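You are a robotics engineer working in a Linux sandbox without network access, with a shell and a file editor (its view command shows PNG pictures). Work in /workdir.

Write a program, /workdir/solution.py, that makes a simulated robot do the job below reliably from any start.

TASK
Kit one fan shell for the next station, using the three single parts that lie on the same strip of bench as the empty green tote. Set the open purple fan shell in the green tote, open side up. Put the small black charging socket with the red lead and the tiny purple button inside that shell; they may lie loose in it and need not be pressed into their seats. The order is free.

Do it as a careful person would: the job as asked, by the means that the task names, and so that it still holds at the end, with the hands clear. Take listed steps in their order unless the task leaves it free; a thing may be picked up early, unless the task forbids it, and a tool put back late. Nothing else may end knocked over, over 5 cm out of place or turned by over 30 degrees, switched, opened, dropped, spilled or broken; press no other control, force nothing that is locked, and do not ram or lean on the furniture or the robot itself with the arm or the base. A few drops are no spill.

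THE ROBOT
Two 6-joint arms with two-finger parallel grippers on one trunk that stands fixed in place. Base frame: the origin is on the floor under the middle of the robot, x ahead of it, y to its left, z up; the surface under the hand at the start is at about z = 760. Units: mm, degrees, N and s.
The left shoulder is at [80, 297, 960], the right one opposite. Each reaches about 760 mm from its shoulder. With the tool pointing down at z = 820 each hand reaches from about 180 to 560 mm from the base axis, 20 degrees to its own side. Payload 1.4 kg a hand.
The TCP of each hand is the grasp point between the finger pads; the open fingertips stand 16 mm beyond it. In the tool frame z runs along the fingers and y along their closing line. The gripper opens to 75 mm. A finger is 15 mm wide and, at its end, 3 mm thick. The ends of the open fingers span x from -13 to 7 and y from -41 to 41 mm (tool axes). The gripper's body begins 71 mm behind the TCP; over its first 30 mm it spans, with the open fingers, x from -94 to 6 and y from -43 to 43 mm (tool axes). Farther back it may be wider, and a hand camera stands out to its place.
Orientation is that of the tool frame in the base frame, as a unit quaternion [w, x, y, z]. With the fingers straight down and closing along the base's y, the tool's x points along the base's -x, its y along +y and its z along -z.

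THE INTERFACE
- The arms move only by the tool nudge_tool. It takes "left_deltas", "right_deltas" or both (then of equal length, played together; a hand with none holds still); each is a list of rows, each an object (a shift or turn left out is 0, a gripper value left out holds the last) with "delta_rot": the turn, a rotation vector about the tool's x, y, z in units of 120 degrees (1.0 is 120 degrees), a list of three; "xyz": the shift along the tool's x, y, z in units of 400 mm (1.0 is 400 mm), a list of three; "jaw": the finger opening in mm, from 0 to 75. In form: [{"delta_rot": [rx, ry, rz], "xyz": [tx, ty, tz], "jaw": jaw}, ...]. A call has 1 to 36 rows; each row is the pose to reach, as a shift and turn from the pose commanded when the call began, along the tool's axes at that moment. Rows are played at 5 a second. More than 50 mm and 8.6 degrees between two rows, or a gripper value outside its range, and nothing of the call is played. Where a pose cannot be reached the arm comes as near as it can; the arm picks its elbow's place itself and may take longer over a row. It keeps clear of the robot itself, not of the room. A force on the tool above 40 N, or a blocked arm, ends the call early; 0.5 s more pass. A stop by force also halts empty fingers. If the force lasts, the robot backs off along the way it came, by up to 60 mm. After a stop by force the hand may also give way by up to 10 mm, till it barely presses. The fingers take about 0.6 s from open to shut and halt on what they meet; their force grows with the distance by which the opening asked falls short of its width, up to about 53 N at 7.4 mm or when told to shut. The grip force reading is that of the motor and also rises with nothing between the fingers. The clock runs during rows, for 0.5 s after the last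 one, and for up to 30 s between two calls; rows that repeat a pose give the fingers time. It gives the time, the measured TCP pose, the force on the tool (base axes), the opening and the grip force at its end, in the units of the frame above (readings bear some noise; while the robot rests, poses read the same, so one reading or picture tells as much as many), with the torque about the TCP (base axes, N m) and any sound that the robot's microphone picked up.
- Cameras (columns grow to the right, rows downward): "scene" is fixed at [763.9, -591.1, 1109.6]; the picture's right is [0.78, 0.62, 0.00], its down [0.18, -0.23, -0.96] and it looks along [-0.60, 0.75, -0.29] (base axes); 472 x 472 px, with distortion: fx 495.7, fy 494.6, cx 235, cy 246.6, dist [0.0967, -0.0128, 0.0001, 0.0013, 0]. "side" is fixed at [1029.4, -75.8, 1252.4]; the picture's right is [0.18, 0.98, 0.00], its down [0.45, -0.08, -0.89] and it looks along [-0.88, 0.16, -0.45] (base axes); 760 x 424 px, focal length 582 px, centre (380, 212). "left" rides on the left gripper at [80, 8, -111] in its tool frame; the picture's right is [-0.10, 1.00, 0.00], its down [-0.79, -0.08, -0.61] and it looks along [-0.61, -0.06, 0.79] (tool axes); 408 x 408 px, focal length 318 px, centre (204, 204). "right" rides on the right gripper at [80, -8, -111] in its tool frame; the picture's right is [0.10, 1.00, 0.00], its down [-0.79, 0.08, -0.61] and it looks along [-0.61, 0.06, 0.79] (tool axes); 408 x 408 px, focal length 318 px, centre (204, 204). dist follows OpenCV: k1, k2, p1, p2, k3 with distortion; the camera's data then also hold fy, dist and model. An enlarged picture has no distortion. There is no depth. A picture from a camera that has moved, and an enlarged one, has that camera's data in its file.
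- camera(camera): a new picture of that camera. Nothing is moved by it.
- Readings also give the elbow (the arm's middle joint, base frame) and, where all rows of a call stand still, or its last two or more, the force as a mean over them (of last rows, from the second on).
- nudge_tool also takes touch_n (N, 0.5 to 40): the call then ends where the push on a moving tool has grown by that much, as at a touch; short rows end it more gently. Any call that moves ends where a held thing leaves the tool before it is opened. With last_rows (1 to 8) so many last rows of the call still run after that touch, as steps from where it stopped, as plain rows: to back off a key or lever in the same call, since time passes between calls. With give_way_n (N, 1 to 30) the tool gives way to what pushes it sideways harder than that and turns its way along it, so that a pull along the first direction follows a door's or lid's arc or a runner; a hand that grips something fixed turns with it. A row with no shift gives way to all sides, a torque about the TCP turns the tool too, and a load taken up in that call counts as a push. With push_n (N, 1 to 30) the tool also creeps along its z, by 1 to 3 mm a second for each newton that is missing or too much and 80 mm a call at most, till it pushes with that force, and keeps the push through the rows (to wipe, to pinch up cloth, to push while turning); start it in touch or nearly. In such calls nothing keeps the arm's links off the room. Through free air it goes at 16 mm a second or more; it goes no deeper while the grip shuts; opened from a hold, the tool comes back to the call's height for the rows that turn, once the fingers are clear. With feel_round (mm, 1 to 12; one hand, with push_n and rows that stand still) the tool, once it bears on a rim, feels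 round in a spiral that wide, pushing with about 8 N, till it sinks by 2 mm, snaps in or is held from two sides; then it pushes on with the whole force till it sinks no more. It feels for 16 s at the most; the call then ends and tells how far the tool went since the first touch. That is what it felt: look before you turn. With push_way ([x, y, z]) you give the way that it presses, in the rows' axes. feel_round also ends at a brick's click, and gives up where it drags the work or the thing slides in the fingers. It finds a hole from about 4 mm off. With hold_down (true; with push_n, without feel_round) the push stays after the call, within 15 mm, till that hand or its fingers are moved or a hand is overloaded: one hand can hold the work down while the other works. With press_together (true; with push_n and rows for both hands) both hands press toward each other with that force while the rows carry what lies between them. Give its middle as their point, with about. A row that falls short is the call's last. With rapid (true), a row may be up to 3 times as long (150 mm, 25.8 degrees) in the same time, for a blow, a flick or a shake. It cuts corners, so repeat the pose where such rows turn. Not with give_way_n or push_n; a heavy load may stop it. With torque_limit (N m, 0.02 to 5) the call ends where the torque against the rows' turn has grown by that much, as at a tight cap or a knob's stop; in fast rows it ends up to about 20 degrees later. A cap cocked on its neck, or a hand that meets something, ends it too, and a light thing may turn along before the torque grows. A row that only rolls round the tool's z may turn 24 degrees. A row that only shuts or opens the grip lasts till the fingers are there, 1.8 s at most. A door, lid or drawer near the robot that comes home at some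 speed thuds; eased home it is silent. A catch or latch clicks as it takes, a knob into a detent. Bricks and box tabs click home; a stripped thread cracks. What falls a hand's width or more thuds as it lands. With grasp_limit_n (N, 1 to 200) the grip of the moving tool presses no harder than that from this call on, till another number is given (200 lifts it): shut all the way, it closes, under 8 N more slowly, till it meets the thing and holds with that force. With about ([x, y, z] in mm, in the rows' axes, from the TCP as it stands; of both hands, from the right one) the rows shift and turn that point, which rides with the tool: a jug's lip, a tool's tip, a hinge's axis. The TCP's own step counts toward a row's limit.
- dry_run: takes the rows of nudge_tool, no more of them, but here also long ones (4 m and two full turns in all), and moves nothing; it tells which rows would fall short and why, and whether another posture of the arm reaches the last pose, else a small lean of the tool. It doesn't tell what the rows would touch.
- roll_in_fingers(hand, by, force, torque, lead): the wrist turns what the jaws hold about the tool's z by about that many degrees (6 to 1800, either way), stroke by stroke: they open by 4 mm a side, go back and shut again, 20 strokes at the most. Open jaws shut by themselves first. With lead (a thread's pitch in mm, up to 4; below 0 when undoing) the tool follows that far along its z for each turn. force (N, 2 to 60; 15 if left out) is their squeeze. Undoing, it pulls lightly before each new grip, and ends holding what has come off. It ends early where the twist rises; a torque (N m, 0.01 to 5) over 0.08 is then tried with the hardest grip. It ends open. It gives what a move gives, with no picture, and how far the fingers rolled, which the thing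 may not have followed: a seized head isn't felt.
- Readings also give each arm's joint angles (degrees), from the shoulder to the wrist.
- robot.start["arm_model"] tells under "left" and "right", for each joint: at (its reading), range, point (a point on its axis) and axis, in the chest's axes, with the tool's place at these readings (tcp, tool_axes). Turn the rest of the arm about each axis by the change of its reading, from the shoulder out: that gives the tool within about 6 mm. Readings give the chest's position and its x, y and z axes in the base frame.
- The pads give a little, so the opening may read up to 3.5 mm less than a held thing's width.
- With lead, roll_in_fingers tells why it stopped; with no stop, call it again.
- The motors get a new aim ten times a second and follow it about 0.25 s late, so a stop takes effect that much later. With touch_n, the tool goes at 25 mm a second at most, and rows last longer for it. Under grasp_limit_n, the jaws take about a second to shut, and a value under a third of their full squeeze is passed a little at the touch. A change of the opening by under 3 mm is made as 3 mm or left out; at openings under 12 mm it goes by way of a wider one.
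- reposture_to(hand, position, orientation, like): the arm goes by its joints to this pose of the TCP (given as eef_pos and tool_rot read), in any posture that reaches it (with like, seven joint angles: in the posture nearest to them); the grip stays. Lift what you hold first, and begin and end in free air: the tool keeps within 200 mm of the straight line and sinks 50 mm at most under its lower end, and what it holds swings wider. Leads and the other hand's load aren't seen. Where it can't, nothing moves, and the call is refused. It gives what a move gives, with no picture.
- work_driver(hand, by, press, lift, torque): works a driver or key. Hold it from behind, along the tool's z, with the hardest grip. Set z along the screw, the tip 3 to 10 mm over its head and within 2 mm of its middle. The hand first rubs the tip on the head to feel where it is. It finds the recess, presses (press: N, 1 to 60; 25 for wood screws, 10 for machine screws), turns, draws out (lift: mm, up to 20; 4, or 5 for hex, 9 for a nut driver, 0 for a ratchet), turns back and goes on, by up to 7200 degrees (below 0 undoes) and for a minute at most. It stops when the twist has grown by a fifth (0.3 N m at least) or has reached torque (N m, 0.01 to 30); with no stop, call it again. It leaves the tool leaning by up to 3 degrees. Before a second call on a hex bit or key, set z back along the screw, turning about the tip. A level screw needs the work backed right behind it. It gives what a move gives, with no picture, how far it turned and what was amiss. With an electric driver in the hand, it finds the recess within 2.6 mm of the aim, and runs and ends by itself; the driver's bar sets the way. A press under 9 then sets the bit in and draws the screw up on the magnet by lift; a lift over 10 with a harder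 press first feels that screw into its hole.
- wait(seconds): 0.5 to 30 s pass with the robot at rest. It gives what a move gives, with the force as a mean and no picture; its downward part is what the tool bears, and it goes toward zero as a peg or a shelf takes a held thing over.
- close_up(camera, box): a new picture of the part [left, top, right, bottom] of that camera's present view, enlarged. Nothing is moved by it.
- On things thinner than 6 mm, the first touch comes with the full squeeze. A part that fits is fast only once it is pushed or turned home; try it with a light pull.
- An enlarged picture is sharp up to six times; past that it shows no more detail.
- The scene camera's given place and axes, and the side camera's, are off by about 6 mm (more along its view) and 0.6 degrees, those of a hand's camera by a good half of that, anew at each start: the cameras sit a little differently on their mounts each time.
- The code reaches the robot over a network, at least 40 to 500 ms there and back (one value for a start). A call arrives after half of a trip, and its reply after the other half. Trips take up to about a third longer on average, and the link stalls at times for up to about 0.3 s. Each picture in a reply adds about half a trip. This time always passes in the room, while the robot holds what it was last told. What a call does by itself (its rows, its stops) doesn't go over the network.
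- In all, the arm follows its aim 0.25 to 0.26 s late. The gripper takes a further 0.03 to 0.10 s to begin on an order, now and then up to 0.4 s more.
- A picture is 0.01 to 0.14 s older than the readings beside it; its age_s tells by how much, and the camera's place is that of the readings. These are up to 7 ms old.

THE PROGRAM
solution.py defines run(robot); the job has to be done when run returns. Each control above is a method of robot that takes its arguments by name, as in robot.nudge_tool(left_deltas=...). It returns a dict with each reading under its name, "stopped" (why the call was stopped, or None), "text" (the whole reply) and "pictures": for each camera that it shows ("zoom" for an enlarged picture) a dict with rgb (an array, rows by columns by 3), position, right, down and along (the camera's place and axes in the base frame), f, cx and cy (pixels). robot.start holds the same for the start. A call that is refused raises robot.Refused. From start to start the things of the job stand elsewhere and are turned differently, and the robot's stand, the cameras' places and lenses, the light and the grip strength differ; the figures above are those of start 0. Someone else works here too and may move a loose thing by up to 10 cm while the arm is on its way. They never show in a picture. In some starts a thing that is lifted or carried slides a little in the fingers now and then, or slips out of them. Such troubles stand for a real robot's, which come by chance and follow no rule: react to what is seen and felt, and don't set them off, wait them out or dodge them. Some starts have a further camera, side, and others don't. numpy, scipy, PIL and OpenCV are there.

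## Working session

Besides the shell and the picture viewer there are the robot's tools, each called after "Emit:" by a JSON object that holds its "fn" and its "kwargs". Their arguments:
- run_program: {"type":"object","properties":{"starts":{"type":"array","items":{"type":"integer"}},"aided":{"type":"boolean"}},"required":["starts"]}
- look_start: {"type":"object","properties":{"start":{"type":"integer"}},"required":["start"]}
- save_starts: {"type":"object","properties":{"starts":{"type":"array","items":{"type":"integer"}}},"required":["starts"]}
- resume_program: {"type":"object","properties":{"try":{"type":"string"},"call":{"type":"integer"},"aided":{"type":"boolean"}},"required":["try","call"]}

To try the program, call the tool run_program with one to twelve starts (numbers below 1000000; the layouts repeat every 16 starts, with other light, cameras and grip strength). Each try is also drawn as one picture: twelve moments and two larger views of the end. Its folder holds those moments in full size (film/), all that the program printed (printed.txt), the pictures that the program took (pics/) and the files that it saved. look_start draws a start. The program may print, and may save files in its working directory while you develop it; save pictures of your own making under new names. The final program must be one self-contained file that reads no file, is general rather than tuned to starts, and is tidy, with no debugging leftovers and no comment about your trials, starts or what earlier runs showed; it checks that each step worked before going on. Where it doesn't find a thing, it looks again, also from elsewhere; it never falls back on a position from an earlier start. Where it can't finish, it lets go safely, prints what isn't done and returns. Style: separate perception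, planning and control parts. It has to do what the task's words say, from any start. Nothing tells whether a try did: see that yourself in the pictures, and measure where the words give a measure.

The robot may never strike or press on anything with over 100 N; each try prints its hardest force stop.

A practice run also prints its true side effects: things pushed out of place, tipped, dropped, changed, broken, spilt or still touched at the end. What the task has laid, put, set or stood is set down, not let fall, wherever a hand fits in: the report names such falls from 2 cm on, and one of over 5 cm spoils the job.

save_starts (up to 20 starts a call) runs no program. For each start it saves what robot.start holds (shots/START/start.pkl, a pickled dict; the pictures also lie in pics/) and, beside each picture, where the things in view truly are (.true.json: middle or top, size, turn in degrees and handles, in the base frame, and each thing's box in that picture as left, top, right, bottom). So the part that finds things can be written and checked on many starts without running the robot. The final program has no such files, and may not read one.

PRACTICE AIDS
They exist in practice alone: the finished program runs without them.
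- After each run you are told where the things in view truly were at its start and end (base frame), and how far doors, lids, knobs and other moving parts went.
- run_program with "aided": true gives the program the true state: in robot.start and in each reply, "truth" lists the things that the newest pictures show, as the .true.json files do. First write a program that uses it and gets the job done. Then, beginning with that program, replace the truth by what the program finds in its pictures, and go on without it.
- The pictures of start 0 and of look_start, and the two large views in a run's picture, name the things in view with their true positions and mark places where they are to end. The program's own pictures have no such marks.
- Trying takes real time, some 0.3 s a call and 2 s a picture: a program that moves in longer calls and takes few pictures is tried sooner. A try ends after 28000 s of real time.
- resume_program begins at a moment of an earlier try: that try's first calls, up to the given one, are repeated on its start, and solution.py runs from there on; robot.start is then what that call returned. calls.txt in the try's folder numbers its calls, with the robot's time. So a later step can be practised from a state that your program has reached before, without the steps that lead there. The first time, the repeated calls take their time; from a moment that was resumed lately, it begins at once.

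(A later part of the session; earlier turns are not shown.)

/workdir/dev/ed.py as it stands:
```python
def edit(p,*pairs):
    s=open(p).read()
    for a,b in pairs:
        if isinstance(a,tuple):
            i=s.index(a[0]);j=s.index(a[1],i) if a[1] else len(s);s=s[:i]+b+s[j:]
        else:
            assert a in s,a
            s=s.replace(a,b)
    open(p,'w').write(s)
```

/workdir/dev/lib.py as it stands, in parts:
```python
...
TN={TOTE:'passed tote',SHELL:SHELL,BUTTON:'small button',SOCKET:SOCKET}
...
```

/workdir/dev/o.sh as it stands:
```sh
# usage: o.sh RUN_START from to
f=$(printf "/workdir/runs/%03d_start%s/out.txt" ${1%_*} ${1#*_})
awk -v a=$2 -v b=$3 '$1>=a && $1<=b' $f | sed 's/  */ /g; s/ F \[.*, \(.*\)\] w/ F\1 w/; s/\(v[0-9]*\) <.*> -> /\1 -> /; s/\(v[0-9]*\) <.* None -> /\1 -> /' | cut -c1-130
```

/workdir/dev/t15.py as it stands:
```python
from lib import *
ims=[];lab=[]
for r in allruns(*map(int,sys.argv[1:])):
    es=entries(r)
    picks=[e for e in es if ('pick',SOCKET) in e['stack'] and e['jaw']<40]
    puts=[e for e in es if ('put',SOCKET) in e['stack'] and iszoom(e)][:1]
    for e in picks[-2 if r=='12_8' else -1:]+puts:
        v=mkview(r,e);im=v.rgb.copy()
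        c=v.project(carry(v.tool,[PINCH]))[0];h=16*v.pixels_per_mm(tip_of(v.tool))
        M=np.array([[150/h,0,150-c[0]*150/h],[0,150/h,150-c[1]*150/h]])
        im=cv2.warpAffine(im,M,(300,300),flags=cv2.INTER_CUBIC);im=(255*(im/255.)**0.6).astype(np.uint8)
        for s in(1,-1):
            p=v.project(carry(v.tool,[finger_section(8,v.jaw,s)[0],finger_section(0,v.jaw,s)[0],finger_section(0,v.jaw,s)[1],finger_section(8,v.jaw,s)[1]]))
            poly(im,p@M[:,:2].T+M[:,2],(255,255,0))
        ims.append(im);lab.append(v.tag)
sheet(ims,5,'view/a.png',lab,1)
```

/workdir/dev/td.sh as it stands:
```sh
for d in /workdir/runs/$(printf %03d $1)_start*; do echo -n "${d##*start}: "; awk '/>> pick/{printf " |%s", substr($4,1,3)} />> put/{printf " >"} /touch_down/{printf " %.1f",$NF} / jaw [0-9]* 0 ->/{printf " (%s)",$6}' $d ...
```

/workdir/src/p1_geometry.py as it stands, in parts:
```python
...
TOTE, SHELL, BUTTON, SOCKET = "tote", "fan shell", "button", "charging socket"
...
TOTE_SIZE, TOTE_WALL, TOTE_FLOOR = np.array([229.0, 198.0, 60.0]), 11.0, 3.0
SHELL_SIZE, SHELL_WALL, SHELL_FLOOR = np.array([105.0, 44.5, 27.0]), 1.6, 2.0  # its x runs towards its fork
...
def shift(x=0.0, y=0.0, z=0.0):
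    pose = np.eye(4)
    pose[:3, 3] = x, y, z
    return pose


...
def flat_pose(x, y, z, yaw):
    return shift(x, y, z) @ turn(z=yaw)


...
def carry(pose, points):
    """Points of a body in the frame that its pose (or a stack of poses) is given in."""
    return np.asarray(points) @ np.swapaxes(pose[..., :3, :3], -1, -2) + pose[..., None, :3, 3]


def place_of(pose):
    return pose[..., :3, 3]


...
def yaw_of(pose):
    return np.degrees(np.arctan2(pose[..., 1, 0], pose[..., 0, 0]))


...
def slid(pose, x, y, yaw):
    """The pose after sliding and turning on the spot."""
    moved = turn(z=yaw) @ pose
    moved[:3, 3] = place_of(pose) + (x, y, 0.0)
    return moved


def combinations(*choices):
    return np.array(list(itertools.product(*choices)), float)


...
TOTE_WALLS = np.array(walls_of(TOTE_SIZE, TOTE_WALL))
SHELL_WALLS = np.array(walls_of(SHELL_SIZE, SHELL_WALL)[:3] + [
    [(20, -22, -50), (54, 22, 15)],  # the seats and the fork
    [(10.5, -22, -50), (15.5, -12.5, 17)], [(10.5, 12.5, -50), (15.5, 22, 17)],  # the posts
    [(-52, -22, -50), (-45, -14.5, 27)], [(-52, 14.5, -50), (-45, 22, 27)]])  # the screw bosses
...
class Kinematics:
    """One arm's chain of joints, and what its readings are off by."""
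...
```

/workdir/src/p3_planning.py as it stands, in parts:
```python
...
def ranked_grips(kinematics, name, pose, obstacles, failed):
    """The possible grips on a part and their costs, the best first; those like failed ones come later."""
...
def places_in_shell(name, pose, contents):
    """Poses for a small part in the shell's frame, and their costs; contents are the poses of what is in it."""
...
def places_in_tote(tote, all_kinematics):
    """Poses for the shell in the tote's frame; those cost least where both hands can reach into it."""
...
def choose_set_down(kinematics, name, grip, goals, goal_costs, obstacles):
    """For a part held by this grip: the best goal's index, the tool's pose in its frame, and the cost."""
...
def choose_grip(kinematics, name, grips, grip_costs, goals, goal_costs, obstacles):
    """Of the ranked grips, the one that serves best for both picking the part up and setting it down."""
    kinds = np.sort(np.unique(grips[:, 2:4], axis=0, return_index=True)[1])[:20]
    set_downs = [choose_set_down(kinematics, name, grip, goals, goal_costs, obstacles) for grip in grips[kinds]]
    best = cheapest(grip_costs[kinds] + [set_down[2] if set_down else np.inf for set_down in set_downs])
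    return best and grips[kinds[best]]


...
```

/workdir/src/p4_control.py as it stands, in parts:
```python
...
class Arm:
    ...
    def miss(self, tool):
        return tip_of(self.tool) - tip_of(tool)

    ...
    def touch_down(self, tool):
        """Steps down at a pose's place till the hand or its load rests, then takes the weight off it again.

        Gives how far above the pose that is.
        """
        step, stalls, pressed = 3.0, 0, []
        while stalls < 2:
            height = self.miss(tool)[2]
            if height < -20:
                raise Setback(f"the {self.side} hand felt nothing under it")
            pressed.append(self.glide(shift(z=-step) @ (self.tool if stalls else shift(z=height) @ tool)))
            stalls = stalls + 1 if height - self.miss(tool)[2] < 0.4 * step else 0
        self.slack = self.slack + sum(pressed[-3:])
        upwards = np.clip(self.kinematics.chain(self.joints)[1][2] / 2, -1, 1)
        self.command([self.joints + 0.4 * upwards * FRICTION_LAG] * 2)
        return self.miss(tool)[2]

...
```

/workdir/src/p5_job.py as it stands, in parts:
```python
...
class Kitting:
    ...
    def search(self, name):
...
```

Emit:
{"fn": "run_program", "kwargs": {"starts": [32,33,34,35,36,37,38,39,40,41,42,43], "aided": true}}

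```text
start 32: the program ran to its end; ended at 243 s after 146 calls; force stops 0; side effects: none; picture: runs/015_start32/film.png
truly, at the start (base frame, mm): fan shell middle [469.0, 280.0, 774.0], turned 49.0 degrees; passed tote middle [347.0, -3.0, 790.0], turned -68.0 degrees; charging socket middle [441.0, -196.0, 764.0], turned 130.0 degrees; small button middle [334.0, 260.0, 762.0], turned 175.0 degrees; socket lead middle [426.0, -167.0, 763.0], turned to -0.0 degrees (shut 0.0, open 105.0); marker pen middle [365.0, 450.0, 769.0], turned 90.0 degrees; kitchen scale middle [385.0, -350.0, 769.0], turned -90.0 degrees; kitchen scale tare button middle [299.0, -405.0, 779.0], slid to -0.0 (shut 0.0, open 2.0)
truly, at the end (base frame, mm): fan shell middle [358.0, -18.0, 777.0], turned -143.0 degrees; passed tote middle [347.0, -3.0, 790.0], turned -68.0 degrees; charging socket middle [388.0, 6.0, 770.0], turned -136.0 degrees; small button middle [366.0, -14.0, 768.0], turned -49.0 degrees; kitchen scale tare button middle [299.0, -405.0, 779.0], slid to -0.0 (shut 0.0, open 2.0); marker pen middle [365.0, 450.0, 769.0], turned 90.0 degrees; counting dish middle [320.0, -522.0, 775.0], turned 93.0 degrees; kitchen scale middle [385.0, -350.0, 769.0], turned -90.0 degrees; bottom left spares cabinet drawer middle [450.0, -665.0, 783.0], slid to 0.0 (shut 0.0, open 109.0)
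truly, parts that move: socket lead turns from 0 (shut) to 105 (open) degrees: -0 at the start, -0.1 to 4.7 on the way, 4.7 at the end; kitchen scale tare button slides from 0 (shut) to 2 (open) mm: -0 at the start, -0 to -0 on the way, -0 at the end; bottom left spares cabinet drawer slides from 0 (shut) to 109 (open) mm: 0 at the start, 0 to 0 on the way, 0 at the end
The fan shell is kitted.

start 33: the program ran to its end; ended at 238 s after 149 calls; force stops 0; side effects: none; picture: runs/015_start33/film.png
truly, at the start (base frame, mm): fan shell middle [386.0, 260.0, 774.0], turned 53.0 degrees; passed tote middle [320.0, 63.0, 790.0], turned -91.0 degrees; charging socket middle [441.0, -146.0, 764.0], turned 130.0 degrees; small button middle [345.0, 360.0, 762.0], turned -123.0 degrees; socket lead middle [426.0, -117.0, 763.0], turned to -0.0 degrees (shut 0.0, open 105.0); marker pen middle [365.0, 500.0, 769.0], turned 90.0 degrees; kitchen scale middle [385.0, -300.0, 769.0], turned -90.0 degrees; kitchen scale tare button middle [299.0, -355.0, 779.0], slid to -0.0 (shut 0.0, open 2.0)
truly, at the end (base frame, mm): fan shell middle [323.0, 48.0, 777.0], turned -137.0 degrees; passed tote middle [320.0, 63.0, 790.0], turned -91.0 degrees; charging socket middle [348.0, 73.0, 770.0], turned -131.0 degrees; small button middle [330.0, 53.0, 768.0], turned -44.0 degrees; kitchen scale tare button middle [299.0, -355.0, 779.0], slid to -0.0 (shut 0.0, open 2.0); counting dish middle [320.0, -472.0, 775.0], turned 93.0 degrees; marker pen middle [365.0, 500.0, 769.0], turned 90.0 degrees; kitchen scale middle [385.0, -300.0, 769.0], turned -90.0 degrees; third left spares cabinet drawer middle [450.0, -615.0, 841.0], slid to 0.0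 (shut 0.0, open 109.0); bottom left spares cabinet drawer middle [450.0, -615.0, 783.0], slid to 0.0 (shut 0.0, open 109.0); socket lead middle [322.0, 55.0, 768.0], turned to 4.8 degrees (shut 0.0, open 105.0); top drawer unit drawer middle [356.0, -580.0, 560.0], slid to 0.0 (shut 0.0, open 165.0)
truly, parts that move: socket lead turns from 0 (shut) to 105 (open) degrees: -0 at the start, -0.1 to 4.8 on the way, 4.8 at the end; kitchen scale tare button slides from 0 (shut) to 2 (open) mm: -0 at the start, -0 to -0 on the way, -0 at the end; top drawer unit drawer slides from 0 (shut) to 165 (open) mm: 0 at the start, 0 to 0 on the way, 0 at the end; third left spares cabinet drawer slides from 0 (shut) to 109 (open) mm: 0 at the start, 0 to 0 on the way, 0 at the end; bottom left spares cabinet drawer slides from 0 (shut) to 109 (open) mm: 0 at the start, 0 to 0 on the way, 0 at the end
The fan shell is kitted.

start 34: the program ran to its end; ended at 267 s after 157 calls; force stops 0; side effects: none; picture: runs/015_start34/film.png
truly, at the start (base frame, mm): fan shell middle [510.0, 308.0, 774.0], turned -161.0 degrees; passed tote middle [397.0, 14.0, 790.0], turned -66.0 degrees; charging socket middle [491.0, -196.0, 764.0], turned 130.0 degrees; small button middle [349.0, 266.0, 762.0], turned 113.0 degrees; marker pen middle [415.0, 450.0, 769.0], turned 90.0 degrees; socket lead middle [476.0, -167.0, 763.0], turned to -0.0 degrees (shut 0.0, open 105.0); kitchen scale middle [435.0, -350.0, 769.0], turned -90.0 degrees
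truly, at the end (base frame, mm): fan shell middle [414.0, -24.0, 777.0], turned -156.0 degrees; passed tote middle [397.0, 14.0, 790.0], turned -66.0 degrees; charging socket middle [444.0, -9.0, 770.0], turned -149.0 degrees; small button middle [422.0, -23.0, 768.0], turned -157.0 degrees; kitchen scale tare button middle [349.0, -405.0, 779.0], slid to -0.0 (shut 0.0, open 2.0); counting dish middle [370.0, -522.0, 775.0], turned 93.0 degrees; marker pen middle [415.0, 450.0, 769.0], turned 90.0 degrees; kitchen scale middle [435.0, -350.0, 769.0], turned -90.0 degrees; bottom left spares cabinet drawer middle [500.0, -666.0, 783.0], slid to 0.0 (shut 0.0, open 109.0)
truly, parts that move: socket lead turns from 0 (shut) to 105 (open) degrees: -0 at the start, -0 to 4.9 on the way, 4.9 at the end; kitchen scale tare button slides from 0 (shut) to 2 (open) mm: -0 at the start, -0 to -0 on the way, -0 at the end; bottom left spares cabinet drawer slides from 0 (shut) to 109 (open) mm: 0 at the start, 0 to 0 on the way, 0 at the end
The fan shell is kitted.

start 35: the program ran to its end; ended at 393 s after 210 calls; force stops 0; side effects: none; picture: runs/015_start35/film.png
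truly, at the start (base frame, mm): fan shell middle [465.0, 173.0, 774.0], turned -162.0 degrees; passed tote middle [387.0, 14.0, 790.0], turned 180.0 degrees; charging socket middle [491.0, -195.0, 764.0], turned 130.0 degrees; small button middle [342.0, 159.0, 762.0], turned 84.0 degrees; marker pen middle [415.0, 450.0, 769.0], turned 90.0 degrees; socket lead middle [476.0, -167.0, 763.0], turned to -0.0 degrees (shut 0.0, open 105.0); kitchen scale middle [435.0, -350.0, 769.0], turned -90.0 degrees; kitchen scale tare button middle [349.0, -405.0, 779.0], slid to -0.0 (shut 0.0, open 2.0)
truly, at the end (base frame, mm): fan shell middle [406.0, 35.0, 777.0], turned 180.0 degrees; passed tote middle [387.0, 14.0, 790.0], turned 180.0 degrees; charging socket middle [441.0, 35.0, 770.0], turned -174.0 degrees; small button middle [411.0, 32.0, 768.0], turned -2.0 degrees; kitchen scale tare button middle [349.0, -405.0, 779.0], slid to -0.0 (shut 0.0, open 2.0); counting dish middle [370.0, -522.0, 775.0], turned 93.0 degrees; marker pen middle [415.0, 450.0, 769.0], turned 90.0 degrees; kitchen scale middle [435.0, -350.0, 769.0], turned -90.0 degrees; bottom left spares cabinet drawer middle [500.0, -665.0, 783.0], slid to 0.0 (shut 0.0, open 109.0)
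truly, parts that move: socket lead turns from 0 (shut) to 105 (open) degrees: -0 at the start, -0 to 7.1 on the way, 7.1 at the end; kitchen scale tare button slides from 0 (shut) to 2 (open) mm: -0 at the start, -0 to -0 on the way, -0 at the end; bottom left spares cabinet drawer slides from 0 (shut) to 109 (open) mm: 0 at the start, 0 to 0 on the way, 0 at the end
Setback: the fan shell isn't where it was
Setback: the fingers missed the charging socket
The fan shell is kitted.

start 36: the program ran to its end; ended at 236 s after 157 calls; force stops 0; side effects: none; picture: runs/015_start36/film.png
truly, at the start (base frame, mm): fan shell middle [557.0, 216.0, 774.0], turned 134.0 degrees; passed tote middle [449.0, 25.0, 790.0], turned 13.0 degrees; charging socket middle [541.0, -195.0, 764.0], turned 130.0 degrees; small button middle [423.0, 324.0, 762.0], turned -11.0 degrees; marker pen middle [465.0, 450.0, 769.0], turned 90.0 degrees; socket lead middle [526.0, -167.0, 763.0], turned to -0.0 degrees (shut 0.0, open 105.0); kitchen scale middle [485.0, -350.0, 769.0], turned -90.0 degrees
truly, at the end (base frame, mm): fan shell middle [409.0, 14.0, 777.0], turned 103.0 degrees; passed tote middle [449.0, 25.0, 790.0], turned 13.0 degrees; charging socket middle [414.0, -12.0, 771.0], turned 107.0 degrees; small button middle [408.0, 7.0, 768.0], turned -78.0 degrees; kitchen scale tare button middle [399.0, -405.0, 779.0], slid to -0.0 (shut 0.0, open 2.0); counting dish middle [420.0, -522.0, 775.0], turned 93.0 degrees; marker pen middle [465.0, 450.0, 769.0], turned 90.0 degrees; kitchen scale middle [485.0, -350.0, 769.0], turned -90.0 degrees; bottom left spares cabinet drawer middle [550.0, -665.0, 783.0], slid to 0.0 (shut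 0.0, open 109.0)
truly, parts that move: socket lead turns from 0 (shut) to 105 (open) degrees: -0 at the start, -0.1 to 10.9 on the way, 10.9 at the end; kitchen scale tare button slides from 0 (shut) to 2 (open) mm: -0 at the start, -0 to -0 on the way, -0 at the end; bottom left spares cabinet drawer slides from 0 (shut) to 109 (open) mm: 0 at the start, 0 to 0 on the way, 0 at the end
Setback: the fan shell isn't where it was
The fan shell is kitted.

start 37: the program ran to its end; ended at 253 s after 159 calls; force stops 0; side effects: none; picture: runs/015_start37/film.png
truly, at the start (base frame, mm): fan shell middle [418.0, 177.0, 774.0], turned -30.0 degrees; passed tote middle [472.0, -83.0, 790.0], turned -117.0 degrees; charging socket middle [541.0, -246.0, 764.0], turned 130.0 degrees; small button middle [503.0, 205.0, 762.0], turned -151.0 degrees; marker pen middle [465.0, 400.0, 769.0], turned 90.0 degrees; socket lead middle [526.0, -217.0, 763.0], turned to -0.0 degrees (shut 0.0, open 105.0)
truly, at the end (base frame, mm): fan shell middle [453.0, -58.0, 777.0], turned 62.0 degrees; passed tote middle [472.0, -83.0, 790.0], turned -118.0 degrees; charging socket middle [453.0, -51.0, 770.0], turned -112.0 degrees; small button middle [448.0, -71.0, 768.0], turned 64.0 degrees; kitchen scale tare button middle [399.0, -455.0, 779.0], slid to -0.0 (shut 0.0, open 2.0); marker pen middle [465.0, 400.0, 769.0], turned 90.0 degrees; counting dish middle [420.0, -572.0, 775.0], turned 93.0 degrees; kitchen scale middle [485.0, -400.0, 769.0], turned -90.0 degrees; socket lead middle [434.0, -77.0, 768.0], turned to 5.9 degrees (shut 0.0, open 105.0)
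truly, parts that move: socket lead turns from 0 (shut) to 105 (open) degrees: -0 at the start, -14 to 5.9 on the way, 5.9 at the end; kitchen scale tare button slides from 0 (shut) to 2 (open) mm: -0 at the start, -0 to -0 on the way, -0 at the end
The fan shell is kitted.

start 38: the program ran to its end; ended at 263 s after 169 calls; force stops 0; side effects: none; picture: runs/015_start38/film.png
truly, at the start (base frame, mm): fan shell middle [426.0, 270.0, 774.0], turned -15.0 degrees; passed tote middle [381.0, 31.0, 790.0], turned 12.0 degrees; charging socket middle [491.0, -196.0, 764.0], turned 130.0 degrees; small button middle [351.0, 197.0, 762.0], turned 119.0 degrees; marker pen middle [415.0, 450.0, 769.0], turned 90.0 degrees; socket lead middle [476.0, -167.0, 763.0], turned to -0.0 degrees (shut 0.0, open 105.0); kitchen scale middle [435.0, -350.0, 769.0], turned -90.0 degrees; kitchen scale tare button middle [349.0, -405.0, 779.0], slid to -0.0 (shut 0.0, open 2.0)
truly, at the end (base frame, mm): fan shell middle [367.0, -4.0, 777.0], turned 13.0 degrees; passed tote middle [381.0, 31.0, 790.0], turned 12.0 degrees; charging socket middle [336.0, -10.0, 769.0], turned 16.0 degrees; small button middle [357.0, -6.0, 768.0], turned 102.0 degrees; kitchen scale tare button middle [349.0, -405.0, 779.0], slid to -0.0 (shut 0.0, open 2.0); counting dish middle [370.0, -522.0, 775.0], turned 93.0 degrees; marker pen middle [415.0, 450.0, 769.0], turned 90.0 degrees; kitchen scale middle [435.0, -350.0, 769.0], turned -90.0 degrees; top left spares cabinet drawer middle [500.0, -666.0, 957.0], slid to 0.0 (shut 0.0, open 109.0); second left spares cabinet drawer middle [500.0, -666.0, 899.0], slid to 0.0 (shut 0.0, open 109.0); bottom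 left spares cabinet drawer middle [500.0, -666.0, 783.0], slid to 0.0 (shut 0.0, open 109.0)
truly, parts that move: socket lead turns from 0 (shut) to 105 (open) degrees: -0 at the start, -0.1 to 15.9 on the way, 15.9 at the end; kitchen scale tare button slides from 0 (shut) to 2 (open) mm: -0 at the start, -0 to -0 on the way, -0 at the end; top left spares cabinet drawer slides from 0 (shut) to 109 (open) mm: 0 at the start, 0 to 0 on the way, 0 at the end; second left spares cabinet drawer slides from 0 (shut) to 109 (open) mm: 0 at the start, 0 to 0 on the way, 0 at the end; bottom left spares cabinet drawer slides from 0 (shut) to 109 (open) mm: 0 at the start, 0 to 0 on the way, 0 at the end
Setback: the fan shell isn't where it was
The fan shell is kitted.

start 39: the program ran to its end; ended at 270 s after 152 calls; force stops 0; side effects: none; picture: runs/015_start39/film.png
truly, at the start (base frame, mm): fan shell middle [413.0, 342.0, 774.0], turned -94.0 degrees; passed tote middle [354.0, 41.0, 790.0], turned -145.0 degrees; charging socket middle [441.0, -146.0, 764.0], turned 130.0 degrees; small button middle [316.0, 230.0, 762.0], turned 67.0 degrees; marker pen middle [365.0, 500.0, 769.0], turned 90.0 degrees; socket lead middle [426.0, -117.0, 763.0], turned to -0.0 degrees (shut 0.0, open 105.0); kitchen scale middle [385.0, -300.0, 769.0], turned -90.0 degrees; kitchen scale tare button middle [299.0, -355.0, 779.0], slid to -0.0 (shut 0.0, open 2.0)
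truly, at the end (base frame, mm): fan shell middle [324.0, 16.0, 777.0], turned 124.0 degrees; passed tote middle [354.0, 41.0, 790.0], turned -145.0 degrees; charging socket middle [339.0, -9.0, 770.0], turned 130.0 degrees; small button middle [324.0, 9.0, 768.0], turned -55.0 degrees; kitchen scale tare button middle [299.0, -355.0, 779.0], slid to -0.0 (shut 0.0, open 2.0); counting dish middle [320.0, -472.0, 775.0], turned 93.0 degrees; marker pen middle [365.0, 500.0, 769.0], turned 90.0 degrees; kitchen scale middle [385.0, -300.0, 769.0], turned -90.0 degrees; third left spares cabinet drawer middle [450.0, -616.0, 841.0], slid to 0.0 (shut 0.0, open 109.0); bottom left spares cabinet drawer middle [450.0, -616.0, 783.0], slid to 0.0 (shut 0.0, open 109.0); top drawer unit drawer middle [356.0, -580.0, 560.0], slid to 0.0 (shut 0.0, open 165.0)
truly, parts that move: socket lead turns from 0 (shut) to 105 (open) degrees: -0 at the start, -0.1 to 0.4 on the way, 0.4 at the end; kitchen scale tare button slides from 0 (shut) to 2 (open) mm: -0 at the start, -0 to -0 on the way, -0 at the end; third left spares cabinet drawer slides from 0 (shut) to 109 (open) mm: 0 at the start, 0 to 0 on the way, 0 at the end; bottom left spares cabinet drawer slides from 0 (shut) to 109 (open) mm: 0 at the start, 0 to 0 on the way, 0 at the end; top drawer unit drawer slides from 0 (shut) to 165 (open) mm: 0 at the start, 0 to 0 on the way, 0 at the end
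The fan shell is kitted.

start 40: the program ran to its end; ended at 288 s after 152 calls; force stops 0; side effects: none; picture: runs/015_start40/film.png
truly, at the start (base frame, mm): fan shell middle [491.0, 268.0, 774.0], turned 118.0 degrees; passed tote middle [425.0, -5.0, 790.0], turned 10.0 degrees; charging socket middle [491.0, -145.0, 764.0], turned 130.0 degrees; small button middle [374.0, 285.0, 762.0], turned -128.0 degrees; socket lead middle [476.0, -117.0, 763.0], turned to -0.0 degrees (shut 0.0, open 105.0); marker pen middle [415.0, 500.0, 769.0], turned 90.0 degrees; kitchen scale middle [435.0, -300.0, 769.0], turned -90.0 degrees; kitchen scale tare button middle [349.0, -355.0, 779.0], slid to -0.0 (shut 0.0, open 2.0)
truly, at the end (base frame, mm): fan shell middle [382.0, -11.0, 777.0], turned 100.0 degrees; passed tote middle [425.0, -5.0, 790.0], turned 10.0 degrees; charging socket middle [387.0, -33.0, 771.0], turned 106.0 degrees; small button middle [380.0, -17.0, 768.0], turned -166.0 degrees; kitchen scale tare button middle [349.0, -355.0, 779.0], slid to -0.0 (shut 0.0, open 2.0); counting dish middle [370.0, -472.0, 775.0], turned 93.0 degrees; marker pen middle [415.0, 500.0, 769.0], turned 90.0 degrees; kitchen scale middle [435.0, -300.0, 769.0], turned -90.0 degrees; third left spares cabinet drawer middle [500.0, -615.0, 841.0], slid to 0.0 (shut 0.0, open 109.0); bottom left spares cabinet drawer middle [500.0, -615.0, 783.0], slid to 0.0 (shut 0.0, open 109.0)
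truly, parts that move: socket lead turns from 0 (shut) to 105 (open) degrees: -0 at the start, -0.4 to 13.7 on the way, 13.7 at the end; kitchen scale tare button slides from 0 (shut) to 2 (open) mm: -0 at the start, -0 to -0 on the way, -0 at the end; third left spares cabinet drawer slides from 0 (shut) to 109 (open) mm: 0 at the start, 0 to 0 on the way, 0 at the end; bottom left spares cabinet drawer slides from 0 (shut) to 109 (open) mm: 0 at the start, 0 to 0 on the way, 0 at the end
The fan shell is kitted.

start 41: the program ran to its end; ended at 245 s after 149 calls; force stops 0; side effects: none; picture: runs/015_start41/film.png
truly, at the start (base frame, mm): fan shell middle [553.0, 334.0, 774.0], turned -82.0 degrees; passed tote middle [430.0, -34.0, 790.0], turned -146.0 degrees; charging socket middle [491.0, -196.0, 764.0], turned 130.0 degrees; small button middle [346.0, 315.0, 762.0], turned 53.0 degrees; marker pen middle [415.0, 450.0, 769.0], turned 90.0 degrees; socket lead middle [476.0, -167.0, 763.0], turned to -0.0 degrees (shut 0.0, open 105.0); kitchen scale middle [435.0, -350.0, 769.0], turned -90.0 degrees
truly, at the end (base frame, mm): fan shell middle [429.0, -37.0, 777.0], turned 48.0 degrees; passed tote middle [430.0, -34.0, 790.0], turned -146.0 degrees; charging socket middle [412.0, -56.0, 769.0], turned 55.0 degrees; small button middle [427.0, -40.0, 768.0], turned -132.0 degrees; kitchen scale tare button middle [349.0, -405.0, 779.0], slid to -0.0 (shut 0.0, open 2.0); counting dish middle [370.0, -522.0, 775.0], turned 93.0 degrees; marker pen middle [415.0, 450.0, 769.0], turned 90.0 degrees; kitchen scale middle [435.0, -350.0, 769.0], turned -90.0 degrees; bottom left spares cabinet drawer middle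 [500.0, -666.0, 783.0], slid to 0.0 (shut 0.0, open 109.0)
truly, parts that move: socket lead turns from 0 (shut) to 105 (open) degrees: -0 at the start, -0.1 to 13.4 on the way, 13.4 at the end; kitchen scale tare button slides from 0 (shut) to 2 (open) mm: -0 at the start, -0 to -0 on the way, -0 at the end; bottom left spares cabinet drawer slides from 0 (shut) to 109 (open) mm: 0 at the start, 0 to 0 on the way, 0 at the end
The fan shell is kitted.

start 42: the program ran to its end; ended at 312 s after 167 calls; force stops 0; side effects: none; picture: runs/015_start42/film.png
truly, at the start (base frame, mm): fan shell middle [544.0, 314.0, 774.0], turned -125.0 degrees; passed tote middle [395.0, -18.0, 790.0], turned -50.0 degrees; charging socket middle [491.0, -196.0, 764.0], turned 130.0 degrees; small button middle [419.0, 303.0, 762.0], turned -129.0 degrees; marker pen middle [415.0, 450.0, 769.0], turned 90.0 degrees; socket lead middle [476.0, -167.0, 763.0], turned to -0.0 degrees (shut 0.0, open 105.0); kitchen scale middle [435.0, -350.0, 769.0], turned -90.0 degrees; kitchen scale tare button middle [349.0, -405.0, 779.0], slid to -0.0 (shut 0.0, open 2.0)
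truly, at the end (base frame, mm): fan shell middle [421.0, -50.0, 777.0], turned -140.0 degrees; passed tote middle [395.0, -18.0, 790.0], turned -50.0 degrees; charging socket middle [446.0, -27.0, 770.0], turned -132.0 degrees; small button middle [434.0, -45.0, 768.0], turned -49.0 degrees; kitchen scale tare button middle [349.0, -405.0, 779.0], slid to -0.0 (shut 0.0, open 2.0); counting dish middle [370.0, -522.0, 775.0], turned 93.0 degrees; marker pen middle [415.0, 450.0, 769.0], turned 90.0 degrees; kitchen scale middle [435.0, -350.0, 769.0], turned -90.0 degrees; bottom left spares cabinet drawer middle [500.0, -666.0, 783.0], slid to 0.0 (shut 0.0, open 109.0)
truly, parts that move: socket lead turns from 0 (shut) to 105 (open) degrees: -0 at the start, -0.1 to 5.2 on the way, 5.2 at the end; kitchen scale tare button slides from 0 (shut) to 2 (open) mm: -0 at the start, -0 to -0 on the way, -0 at the end; bottom left spares cabinet drawer slides from 0 (shut) to 109 (open) mm: 0 at the start, 0 to 0 on the way, 0 at the end
The fan shell is kitted.

start 43: the program ran to its end; ended at 249 s after 162 calls; force stops 0; side effects: none; picture: runs/015_start43/film.png
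truly, at the start (base frame, mm): fan shell middle [496.0, 238.0, 774.0], turned -107.0 degrees; passed tote middle [358.0, -49.0, 790.0], turned -164.0 degrees; charging socket middle [441.0, -196.0, 764.0], turned 130.0 degrees; small button middle [366.0, 155.0, 762.0], turned -166.0 degrees; socket lead middle [426.0, -167.0, 763.0], turned to -0.0 degrees (shut 0.0, open 105.0); marker pen middle [365.0, 450.0, 769.0], turned 90.0 degrees; kitchen scale middle [385.0, -350.0, 769.0], turned -90.0 degrees; kitchen scale tare button middle [299.0, -405.0, 779.0], slid to -0.0 (shut 0.0, open 2.0)
truly, at the end (base frame, mm): fan shell middle [320.0, -60.0, 777.0], turned 106.0 degrees; passed tote middle [358.0, -49.0, 790.0], turned -164.0 degrees; charging socket middle [324.0, -82.0, 771.0], turned 109.0 degrees; small button middle [317.0, -64.0, 768.0], turned -161.0 degrees; kitchen scale tare button middle [299.0, -405.0, 779.0], slid to -0.0 (shut 0.0, open 2.0); marker pen middle [365.0, 450.0, 769.0], turned 90.0 degrees; counting dish middle [320.0, -522.0, 775.0], turned 93.0 degrees; kitchen scale middle [385.0, -350.0, 769.0], turned -90.0 degrees; bottom left spares cabinet drawer middle [450.0, -665.0, 783.0], slid to 0.0 (shut 0.0, open 109.0); socket lead middle [321.0, -51.0, 769.0], turned to 21.8 degrees (shut 0.0, open 105.0)
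truly, parts that move: socket lead turns from 0 (shut) to 105 (open) degrees: -0 at the start, -0.1 to 21.9 on the way, 21.8 at the end; kitchen scale tare button slides from 0 (shut) to 2 (open) mm: -0 at the start, -0 to -0 on the way, -0 at the end; third left spares cabinet drawer slides from 0 (shut) to 109 (open) mm: 0 at the start, 0 to 0 on the way, 0 at the end; bottom left spares cabinet drawer slides from 0 (shut) to 109 (open) mm: 0 at the start, 0 to 0 on the way, 0 at the end; third middle spares cabinet drawer slides from 0 (shut) to 109 (open) mm: 0 at the start, 0 to 0 on the way, 0 at the end; bottom middle spares cabinet drawer slides from 0 (shut) to 109 (open) mm: 0 at the start, 0 to 0 on the way, 0 at the end
The fan shell is kitted.
```

```bash
cd /workdir; bash dev/td.sh 15; n=$(grep -n ">> pick  charging" runs/015_start35/out.txt | head -1 | awk '{print $2}'); bash dev/o.sh 15_35 $n $(python -c "print($n+52)") | sed 's/<[^>]*> <[^>]*> -> /-> /' | cut -c1-110 | tail -32; python dev/t15.py 15
```

```text
32:  |fan (43.5) > 8.8 |but -5.0 (9.4) > 6.4 |cha -0.4 -0.1 (10.9) > 3.5
33:  |fan (43.3) > 2.7 |but -1.9 (9.7) > 2.5 |cha -3.9 -0.1 (11.0) > 3.9
34:  |fan (43.2) > 3.2 |but -1.2 (7.2) > 3.1 |cha -0.7 0.2 (11.0) > 2.2
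35:  |fan |fan (43.3) > 0.2 |but -1.8 (7.4) > 2.1 |cha -1.4 7.0 -7.5 (0.4) |cha 0.7 -0.4 (10.8) > 2.6
36:  |fan |fan (43.2) > -1.2 |but -0.8 0.0 (7.3) > 4.1 |cha -2.5 (11.3) > 2.7
37:  |fan (43.3) > 5.1 |but -1.7 (7.2) > 3.1 |cha 1.7 0.9 (10.9) > 3.0
38:  |fan |fan (43.2) > 2.2 |but -2.1 0.2 0.1 (9.6) > 2.8 |cha -0.3 0.1 (11.2) > 0.1
39:  |fan (43.3) > 3.8 |but -0.1 (7.4) > 2.2 |cha -2.1 0.4 0.4 (10.7) > 2.0
40:  |fan (43.2) > 4.2 |but -0.4 (9.6) > 2.8 |cha -1.8 0.5 (10.8) > 3.9
41:  |fan (43.4) > 1.9 |but -1.0 (7.2) > 1.6 |cha 0.7 (11.2) > 1.4
42:  |fan (43.4) > 5.8 |but -5.4 0.2 (9.6) > 7.6 |cha -1.0 (11.0) > 1.6
43:  |fan (43.3) > 1.9 |but -1.0 0.5 (9.5) > 4.2 |cha -2.2 0.2 0.0 (11.0) > 2.2
 232.8 find_socket v119 -> Fit(<[485.3, -194.5, 760.0] y131 t0> m0.81 o0.00 s1.00)
 232.8 choose_grip -> [1.5, 0.0, 180.0, 20.0, 0.0]
 232.8 >> pick charging socket [1.5, 0.0, 180.0, 20.0, 0.0]
 238.8 g 120 r [ 484.7 -193.8 842. ] miss [-1.4 1.3 0.5] F-0.2 w 75.0
 238.8 track_tote v121 -> <[382.3, 10.7, 760.0] y179 t0>
 238.8 track v122 charging socket -> <[487.6, -193.2, 760.0] y130 
 242.1 g 123 r [ 487. -192.5 797.1] miss [-0.1 0.3 0.5] F1.5 w 75.0
 242.1 track v124 charging socket -> <[487.1, -193.2, 760.0] y130 
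 247.1 jaw 125 27 -> 27.0 0.1
 248.9 g 126 r [ 486.5 -192.5 775.1] miss [1.4 0.4 2.4] F1.5 w 27.0
 250.6 g 127 r [ 486.5 -192.5 774.5] miss [0.2 0.5 0.7] F2.5 w 27.0
 252.3 g 128 r [ 486.5 -192.5 772.2] miss [ 0.8 0.7 -1.9] F1.5 w 27.0
 254.1 g 129 r [ 486.5 -192.5 767.3] miss [ 0.4 -0.4 -0.1] F2.4 w 27.0
 255.9 g 130 r [ 486.5 -192.5 764.2] miss [-1.6 -0.7 -1.8] F0.7 w 27.0
 257.6 g 131 r [ 486.5 -192.5 759.4] miss [-2.6 -0.5 0.6] F2.7 w 27.0
 259.3 g 132 r [ 486.5 -192.5 757. ] miss [-2.5 -0.7 2.8] F4.6 w 27.0
 261.1 g 133 r [ 483.9 -193.2 756.8] miss [ 0.1 -0.3 2.9] F6.1 w 27.0
 262.4 touch_down right <[483.2, -188.5, 776.1] y130 t20> -> -1.38
 262.4 track v135 charging socket -> <[488.3, -193.5, 760.0] y131 
 264.8 g 136 r [ 487.7 -192.8 770.1] miss [-0.8 -0.2 -4.6] F-2.1 w 27.0
 266.5 g 137 r [ 487.7 -192.8 770.1] miss [1.4 0.5 1.7] F-0.8 w 27.0
 268.3 g 138 r [ 487.7 -192.8 768.8] miss [-0.8 -0.5 0.5] F1.3 w 27.0
 270.0 g 139 r [ 487.7 -192.8 766.3] miss [3. 0.1 2.8] F0.1 w 27.0
 271.8 g 140 r [ 490.6 -192.6 766.1] miss [1.3 0.8 2.5] F2.1 w 27.0
 273.2 touch_down right <[484.3, -188.9, 776.1] y131 t20> -> 6.97
 273.2 track v142 charging socket -> <[482.1, -186.7, 760.0] y130 
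 275.6 g 143 r [ 481.5 -186. 770.1] miss [ 1.5 -2.5 2. ] F-2.0 w 27.0
 277.3 g 144 r [ 481.5 -186. 770.1] miss [-1.4 1.1 0.8] F0.7 w 27.0
 279.0 g 145 r [ 481.5 -186. 767.8] miss [0.7 1.3 1.4] F1.3 w 27.0
 280.8 g 146 r [ 481.5 -186. 766.2] miss [-0.1 0.2 -0.9] F0.3 w 27.0
 282.6 g 147 r [ 481.5 -186. 762.3] miss [ 0.8 0.6 -0.1] F1.5 w 27.0
 284.4 g 148 r [ 481.5 -186. 759.3] miss [ 0.1 0.1 -1.8] F1.8 w 27.0
```

View /workdir/view/a.png

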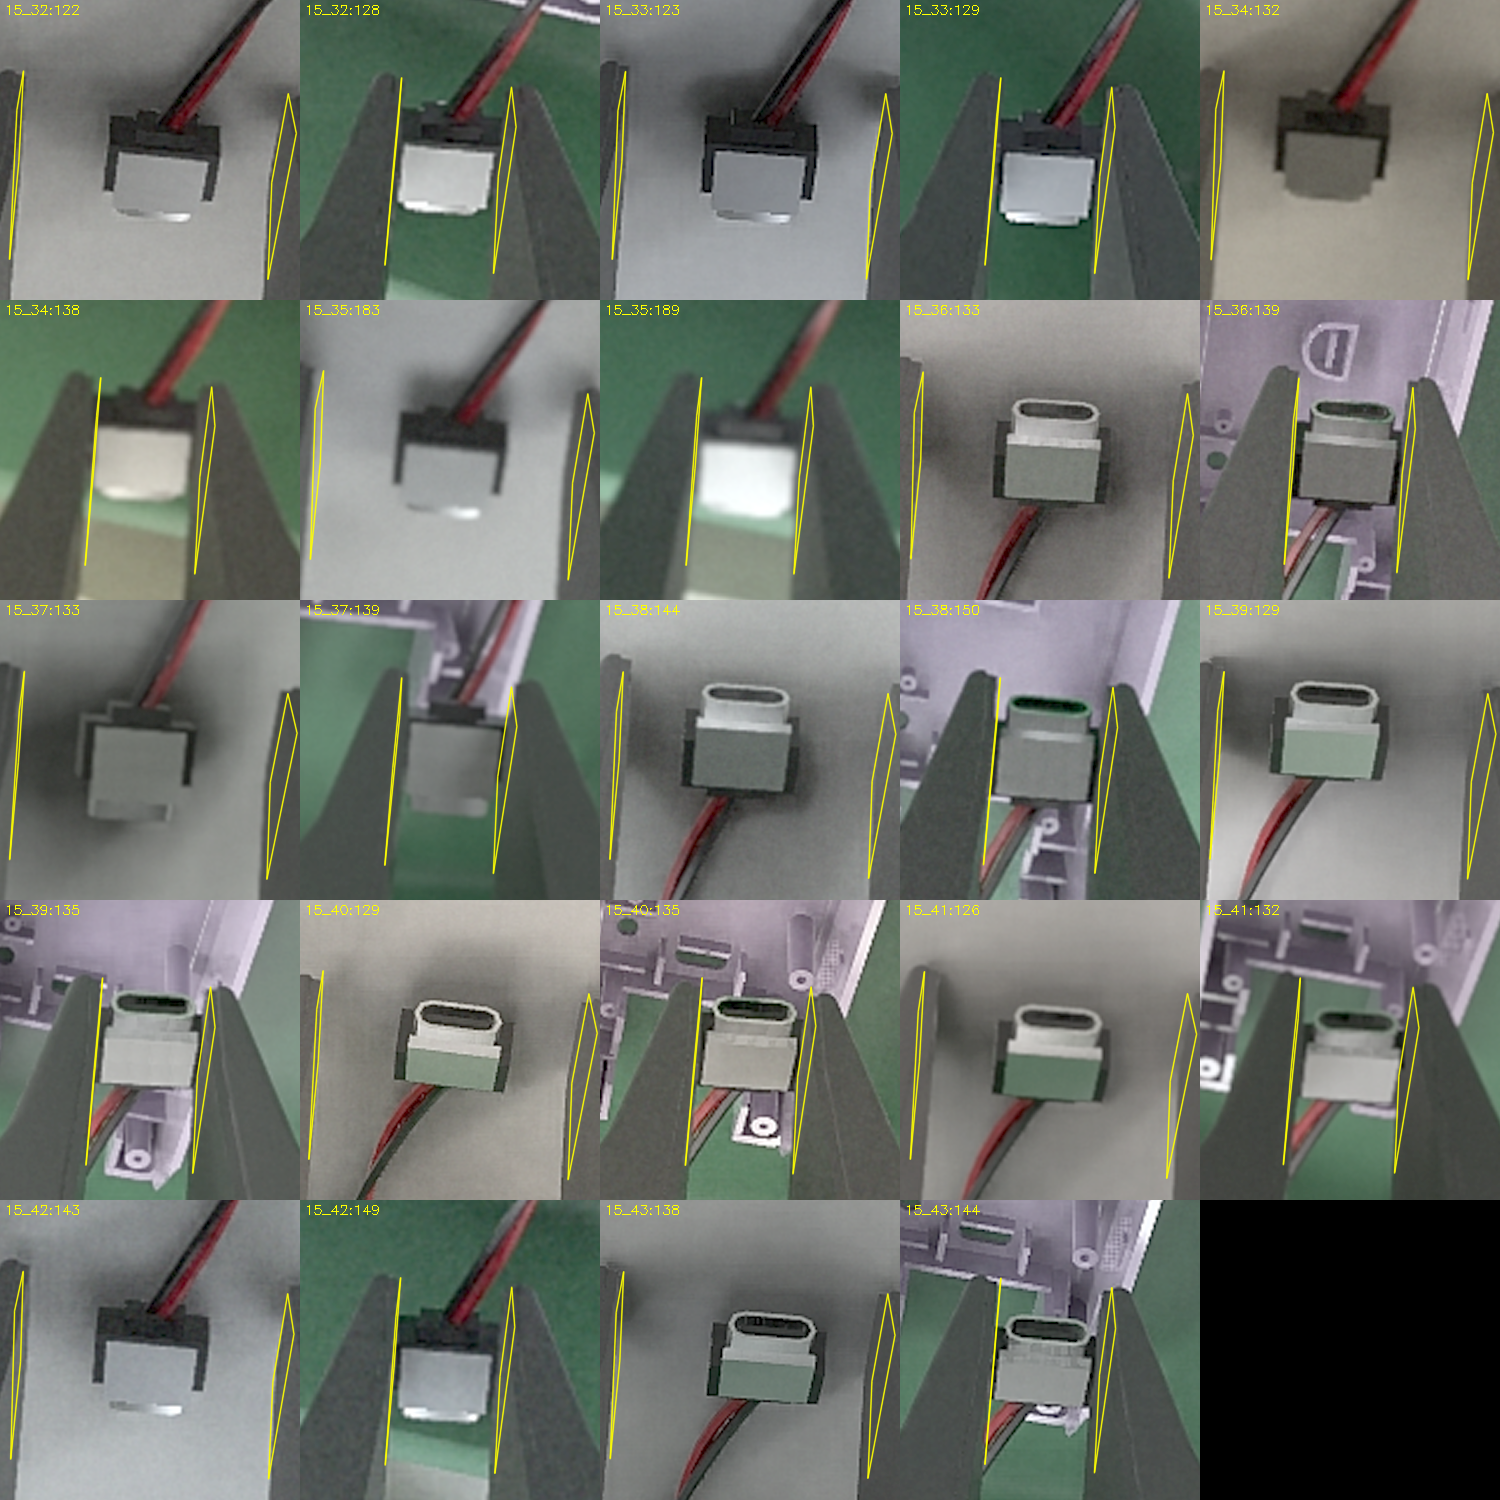

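```bash
cd /workdir && python - <<'EOF'
import sys;sys.path.insert(0,'dev')
from ed import edit
edit('src/p4_control.py',("        while stalls < 2:\n","        while stalls < (2 if self.miss(tool)[2] < 3 else 3):  # friction alone can hold the arm for a step or two\n"),
("sum(pressed[-3:])","sum(pressed[-stalls - 1:])"))
EOF
cat > dev/t19.py <<'EOF'
from lib import *
import re,ast
def rect(p,s): return carry(p,np.array([(x,y,0) for x in np.linspace(-s[0]/2,s[0]/2,40) for y in (-s[1]/2,s[1]/2)]+[(x,y,0) for y in np.linspace(-s[1]/2,s[1]/2,40) for x in (-s[0]/2,s[0]/2)]))[:,:2]
def gap(a,b): return np.linalg.norm(a[:,None]-b[None],axis=2).min()
for f in sorted(glob.glob('runs/*/out.txt')):
    if '014_' in f: continue
    T={};held=False
    for l in open(f):
        if re.search(r'jaw \d+ 0 ->',l): held=True
        if re.search(r'jaw \d+ 75',l): held=False
        m=re.search(r'TRUE ([a-z ]+) (\(.*\))',l)
        if m:
            n,v=m[1],ast.literal_eval(m[2])
            if n in T and not held and np.linalg.norm(np.subtract(v[0],T[n][0]))>20 and v[0][2]==T[n][0][2]:
                P={k:flat_pose(*x[0],x[1] or 0) for k,x in {**T,n:v}.items()}
                print(f[5:-8],l.split()[0],n,T[n][:2],v[:2],'d',np.linalg.norm(np.subtract(v[0],T[n][0])).round(),'gap shell-tote',gap(rect(P[SHELL],SHELL_SIZE),rect(P['passed tote'],TOTE_SIZE)).round(),'shell-button',gap(rect(P[SHELL],SHELL_SIZE),P['small button'][None,:2,3]).round() if 'small button' in P else '')
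            T[n]=v
EOF
python dev/t19.py; cat dev/t8.py
```

```text
007_start1 58.5 fan shell ([386.0, 260.0, 774.0], 53.0) ([483.0, 257.0, 774.0], 70.0) d 97.0 gap shell-tote 46.0 shell-button 143.0
012_start3 62.7 fan shell ([465.0, 173.0, 774.0], -162.0) ([498.0, 238.0, 774.0], -160.0) d 73.0 gap shell-tote 86.0 shell-button 121.0
013_start14 63.8 fan shell ([456.0, 262.0, 774.0], -158.0) ([478.0, 214.0, 774.0], -163.0) d 53.0 gap shell-tote 68.0 shell-button 115.0
013_start17 61.7 fan shell ([386.0, 260.0, 774.0], 53.0) ([297.0, 275.0, 774.0], 82.0) d 90.0 gap shell-tote 42.0 shell-button 41.0
015_start35 72.2 fan shell ([465.0, 173.0, 774.0], -162.0) ([468.0, 260.0, 774.0], 178.0) d 87.0 gap shell-tote 123.0 shell-button 109.0
015_start36 54.8 fan shell ([557.0, 216.0, 774.0], 134.0) ([541.0, 263.0, 774.0], 136.0) d 50.0 gap shell-tote 68.0 shell-button 76.0
015_start38 57.3 fan shell ([426.0, 270.0, 774.0], -15.0) ([413.0, 231.0, 774.0], -16.0) d 41.0 gap shell-tote 46.0 shell-button 28.0
from lib import *
import time,json
def layout(i):
    T={}
    for f in glob.glob(f'/workdir/shots/{i}/pics/*.true.json'):
        T.update({t['name']:t for t in json.load(open(f))['things'] if t['centre'][0]<720 and 'size' in t})
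    S=pickle.load(open(f'/workdir/shots/{i}/start.pkl','rb'))
    P={n:flat_pose(*T[k]['centre'][:2],760,T[k]['yaw']) for n,k in((TOTE,'passed tote'),(SHELL,SHELL),(BUTTON,'small button'),(SOCKET,SOCKET)) if k in T}
    return Kinematics(S,'left'),Kinematics(S,'right'),P
if __name__=='__main__':
  for i in map(int,sys.argv[1:]):
    L,R,P=layout(i);t=time.time();tote=P[TOTE];ob=[(tote,TOTE_WALLS)]
    if i==0:
        q=np.random.uniform([-60,0,40,0,70,-115],[60,70,130,87,110,115],(2000,6));T=L.read_tool(q);m=(T[:,2,2]<-.75)&(T[:,2,3]>760)
        j,ok=L.solve(T[m]);print('ik',m.sum(),ok.mean(),np.mean(abs(j-q[m]).max(1)<1),L.lowest,L.highest)
    pl,pc=places_in_tote(tote,[L,R]);t1=time.time()-t
    g,c=ranked_grips(L,SHELL,P[SHELL],ob,[])
    gr=choose_shell_grip(L,g,c,tote@pl,pc,ob) if len(g) else None
    if gr is None: print(i,'no shell grip',len(g));continue
    k,tl,co=choose_set_down(L,SHELL,gr,54,tote@pl,pc,ob);sh=tote@pl[k]
    out=[i,'S',gr.astype(int).tolist(),place_of(pl[k])[:2].round().tolist(),round(yaw_of(sh)),round(co,1)];cont=[];t2=time.time()-t
    ob=ob+[(sh,SHELL_WALLS)]
    for n,K in((BUTTON,L),(SOCKET,R)):
        g,c=ranked_grips(K,n,P[n],ob,[])
        if not len(g): out+=['no grip'];continue
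        pl,pc=places_in_shell(n,sh,cont);r=choose_set_down(K,n,g[0],16,sh@pl,pc,ob)
        out+=[n[:2],g[0,2:].astype(int).tolist(),round(c[0],1)]
        if r: out+=[place_of(pl[r[0]])[:2].round().tolist(),round(np.degrees(np.arccos(-r[1][2,2]))),round(r[2],1),round(clearance((sh@pl[r[0]]@r[1])[None],hand_points(16),ob)[0],1)];cont.append(place_of(sh@pl[r[0]]))
    print(*out,np.round([t1,t2,time.time()-t],1))
```

```bash
cd /workdir && cat > dev/t8.py <<'EOF'
from lib import *
import time,json
def layout(i):
    T={}
    for f in glob.glob(f'/workdir/shots/{i}/pics/*.true.json')+glob.glob(f'/workdir/shots/{i+16}/pics/*.true.json'):
        T.update({t['name']:t for t in json.load(open(f))['things'] if t['centre'][0]<720 and 'size' in t})
    S=pickle.load(open(f'/workdir/shots/{i}/start.pkl','rb'))
    P={n:flat_pose(*T[k]['centre'][:2],760,T[k]['yaw']) for n,k in TN.items() if k in T}
    return Kinematics(S,'left'),Kinematics(S,'right'),P
def rect(p,s): return carry(p,combinations(np.linspace(-s[0]/2,s[0]/2,24),np.linspace(-s[1]/2,s[1]/2,24),[0]))[:,:2]
def gap(a,b): return np.linalg.norm(a[:,None]-b[None],axis=2).min()
def foot(n,p): return rect(p@shift(18,-4) if n==SOCKET else p,{TOTE:TOTE_SIZE,SHELL:SHELL_SIZE,BUTTON:(11,9),SOCKET:(50,16)}[n])
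def plan(Ks,P,names=(SHELL,BUTTON,SOCKET)):
    tote=P[TOTE];ob=[(tote,TOTE_WALLS)];out=[];cont=[];sh=None
    for n in names:
        pl,pc=places_in_tote(tote,Ks) if n==SHELL else places_in_shell(n,P[n],cont);H=tote if n==SHELL else sh
        for K in sorted(Ks,key=lambda K:np.linalg.norm(K.points[0]-place_of(P[n]))):
            g,c=ranked_grips(K,n,P[n],ob,[]);gr=choose_grip(K,n,g,c,H@pl,pc,ob)
            if gr is not None: break
        else: return out+[f'NO GRIP {n} {place_of(P[n]).round()} {yaw_of(P[n]):.0f} tote {place_of(tote).round()} gap {gap(foot(n,P[n]),foot(TOTE,tote)):.0f} grips {len(g)}']
        k,tl,co=choose_set_down(K,n,gr,H@pl,pc,ob)
        out+=[n[:2],round(c[(g==gr).all(1)][0]),round(co)]
        if n==SHELL: sh=tote@pl[k];ob=ob+[(sh,SHELL_WALLS)]
        else: cont.append(pl[k])
    return out
if __name__=='__main__':
  rng=np.random.default_rng(int(sys.argv[1]));bad=0
  for it in range(int(sys.argv[2])):
    i=it%16;L,R,P=layout(i);sx=P[SOCKET][0,3];n=[SHELL,TOTE,SOCKET,SHELL,BUTTON][it%5]
    while 1:
        a=rng.uniform(0,6.28);d=rng.uniform(40,100);p=slid(P[n],d*np.cos(a),d*np.sin(a),rng.uniform(-30,30));f=foot(n,p)
        if f[:,0].max()<sx+100 and f[:,0].min()>sx-260 and all(gap(f,foot(o,P[o]))>18 for o in P if o!=n): break
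    P[n]=p;r=plan([L,R],P)
    if any('NO' in str(x) for x in r) or max(x for x in r if isinstance(x,int))>30: print(i,'moved',n,*r,flush=True)
EOF
(OMP_NUM_THREADS=1 timeout 560 python dev/t8.py 1 80 > /tmp/a1 2>&1 & OMP_NUM_THREADS=1 timeout 560 python dev/t8.py 2 80 > /tmp/a2 2>&1; wait); cat /tmp/a1 /tmp/a2
```

```text
5 moved fan shell fa 3 0 bu 0 5 ch 3 38
5 moved fan shell fa 2 0 bu 0 5 ch 3 38
5 moved button fa 2 0 bu 0 5 ch 3 38
5 moved fan shell fa 2 0 bu 0 5 ch 3 38
5 moved fan shell fa 2 0 bu 0 5 ch 3 38
5 moved button fa 2 0 bu 0 5 ch 3 38
12 moved tote fa 2 0 bu 0 2 ch 0 32
```

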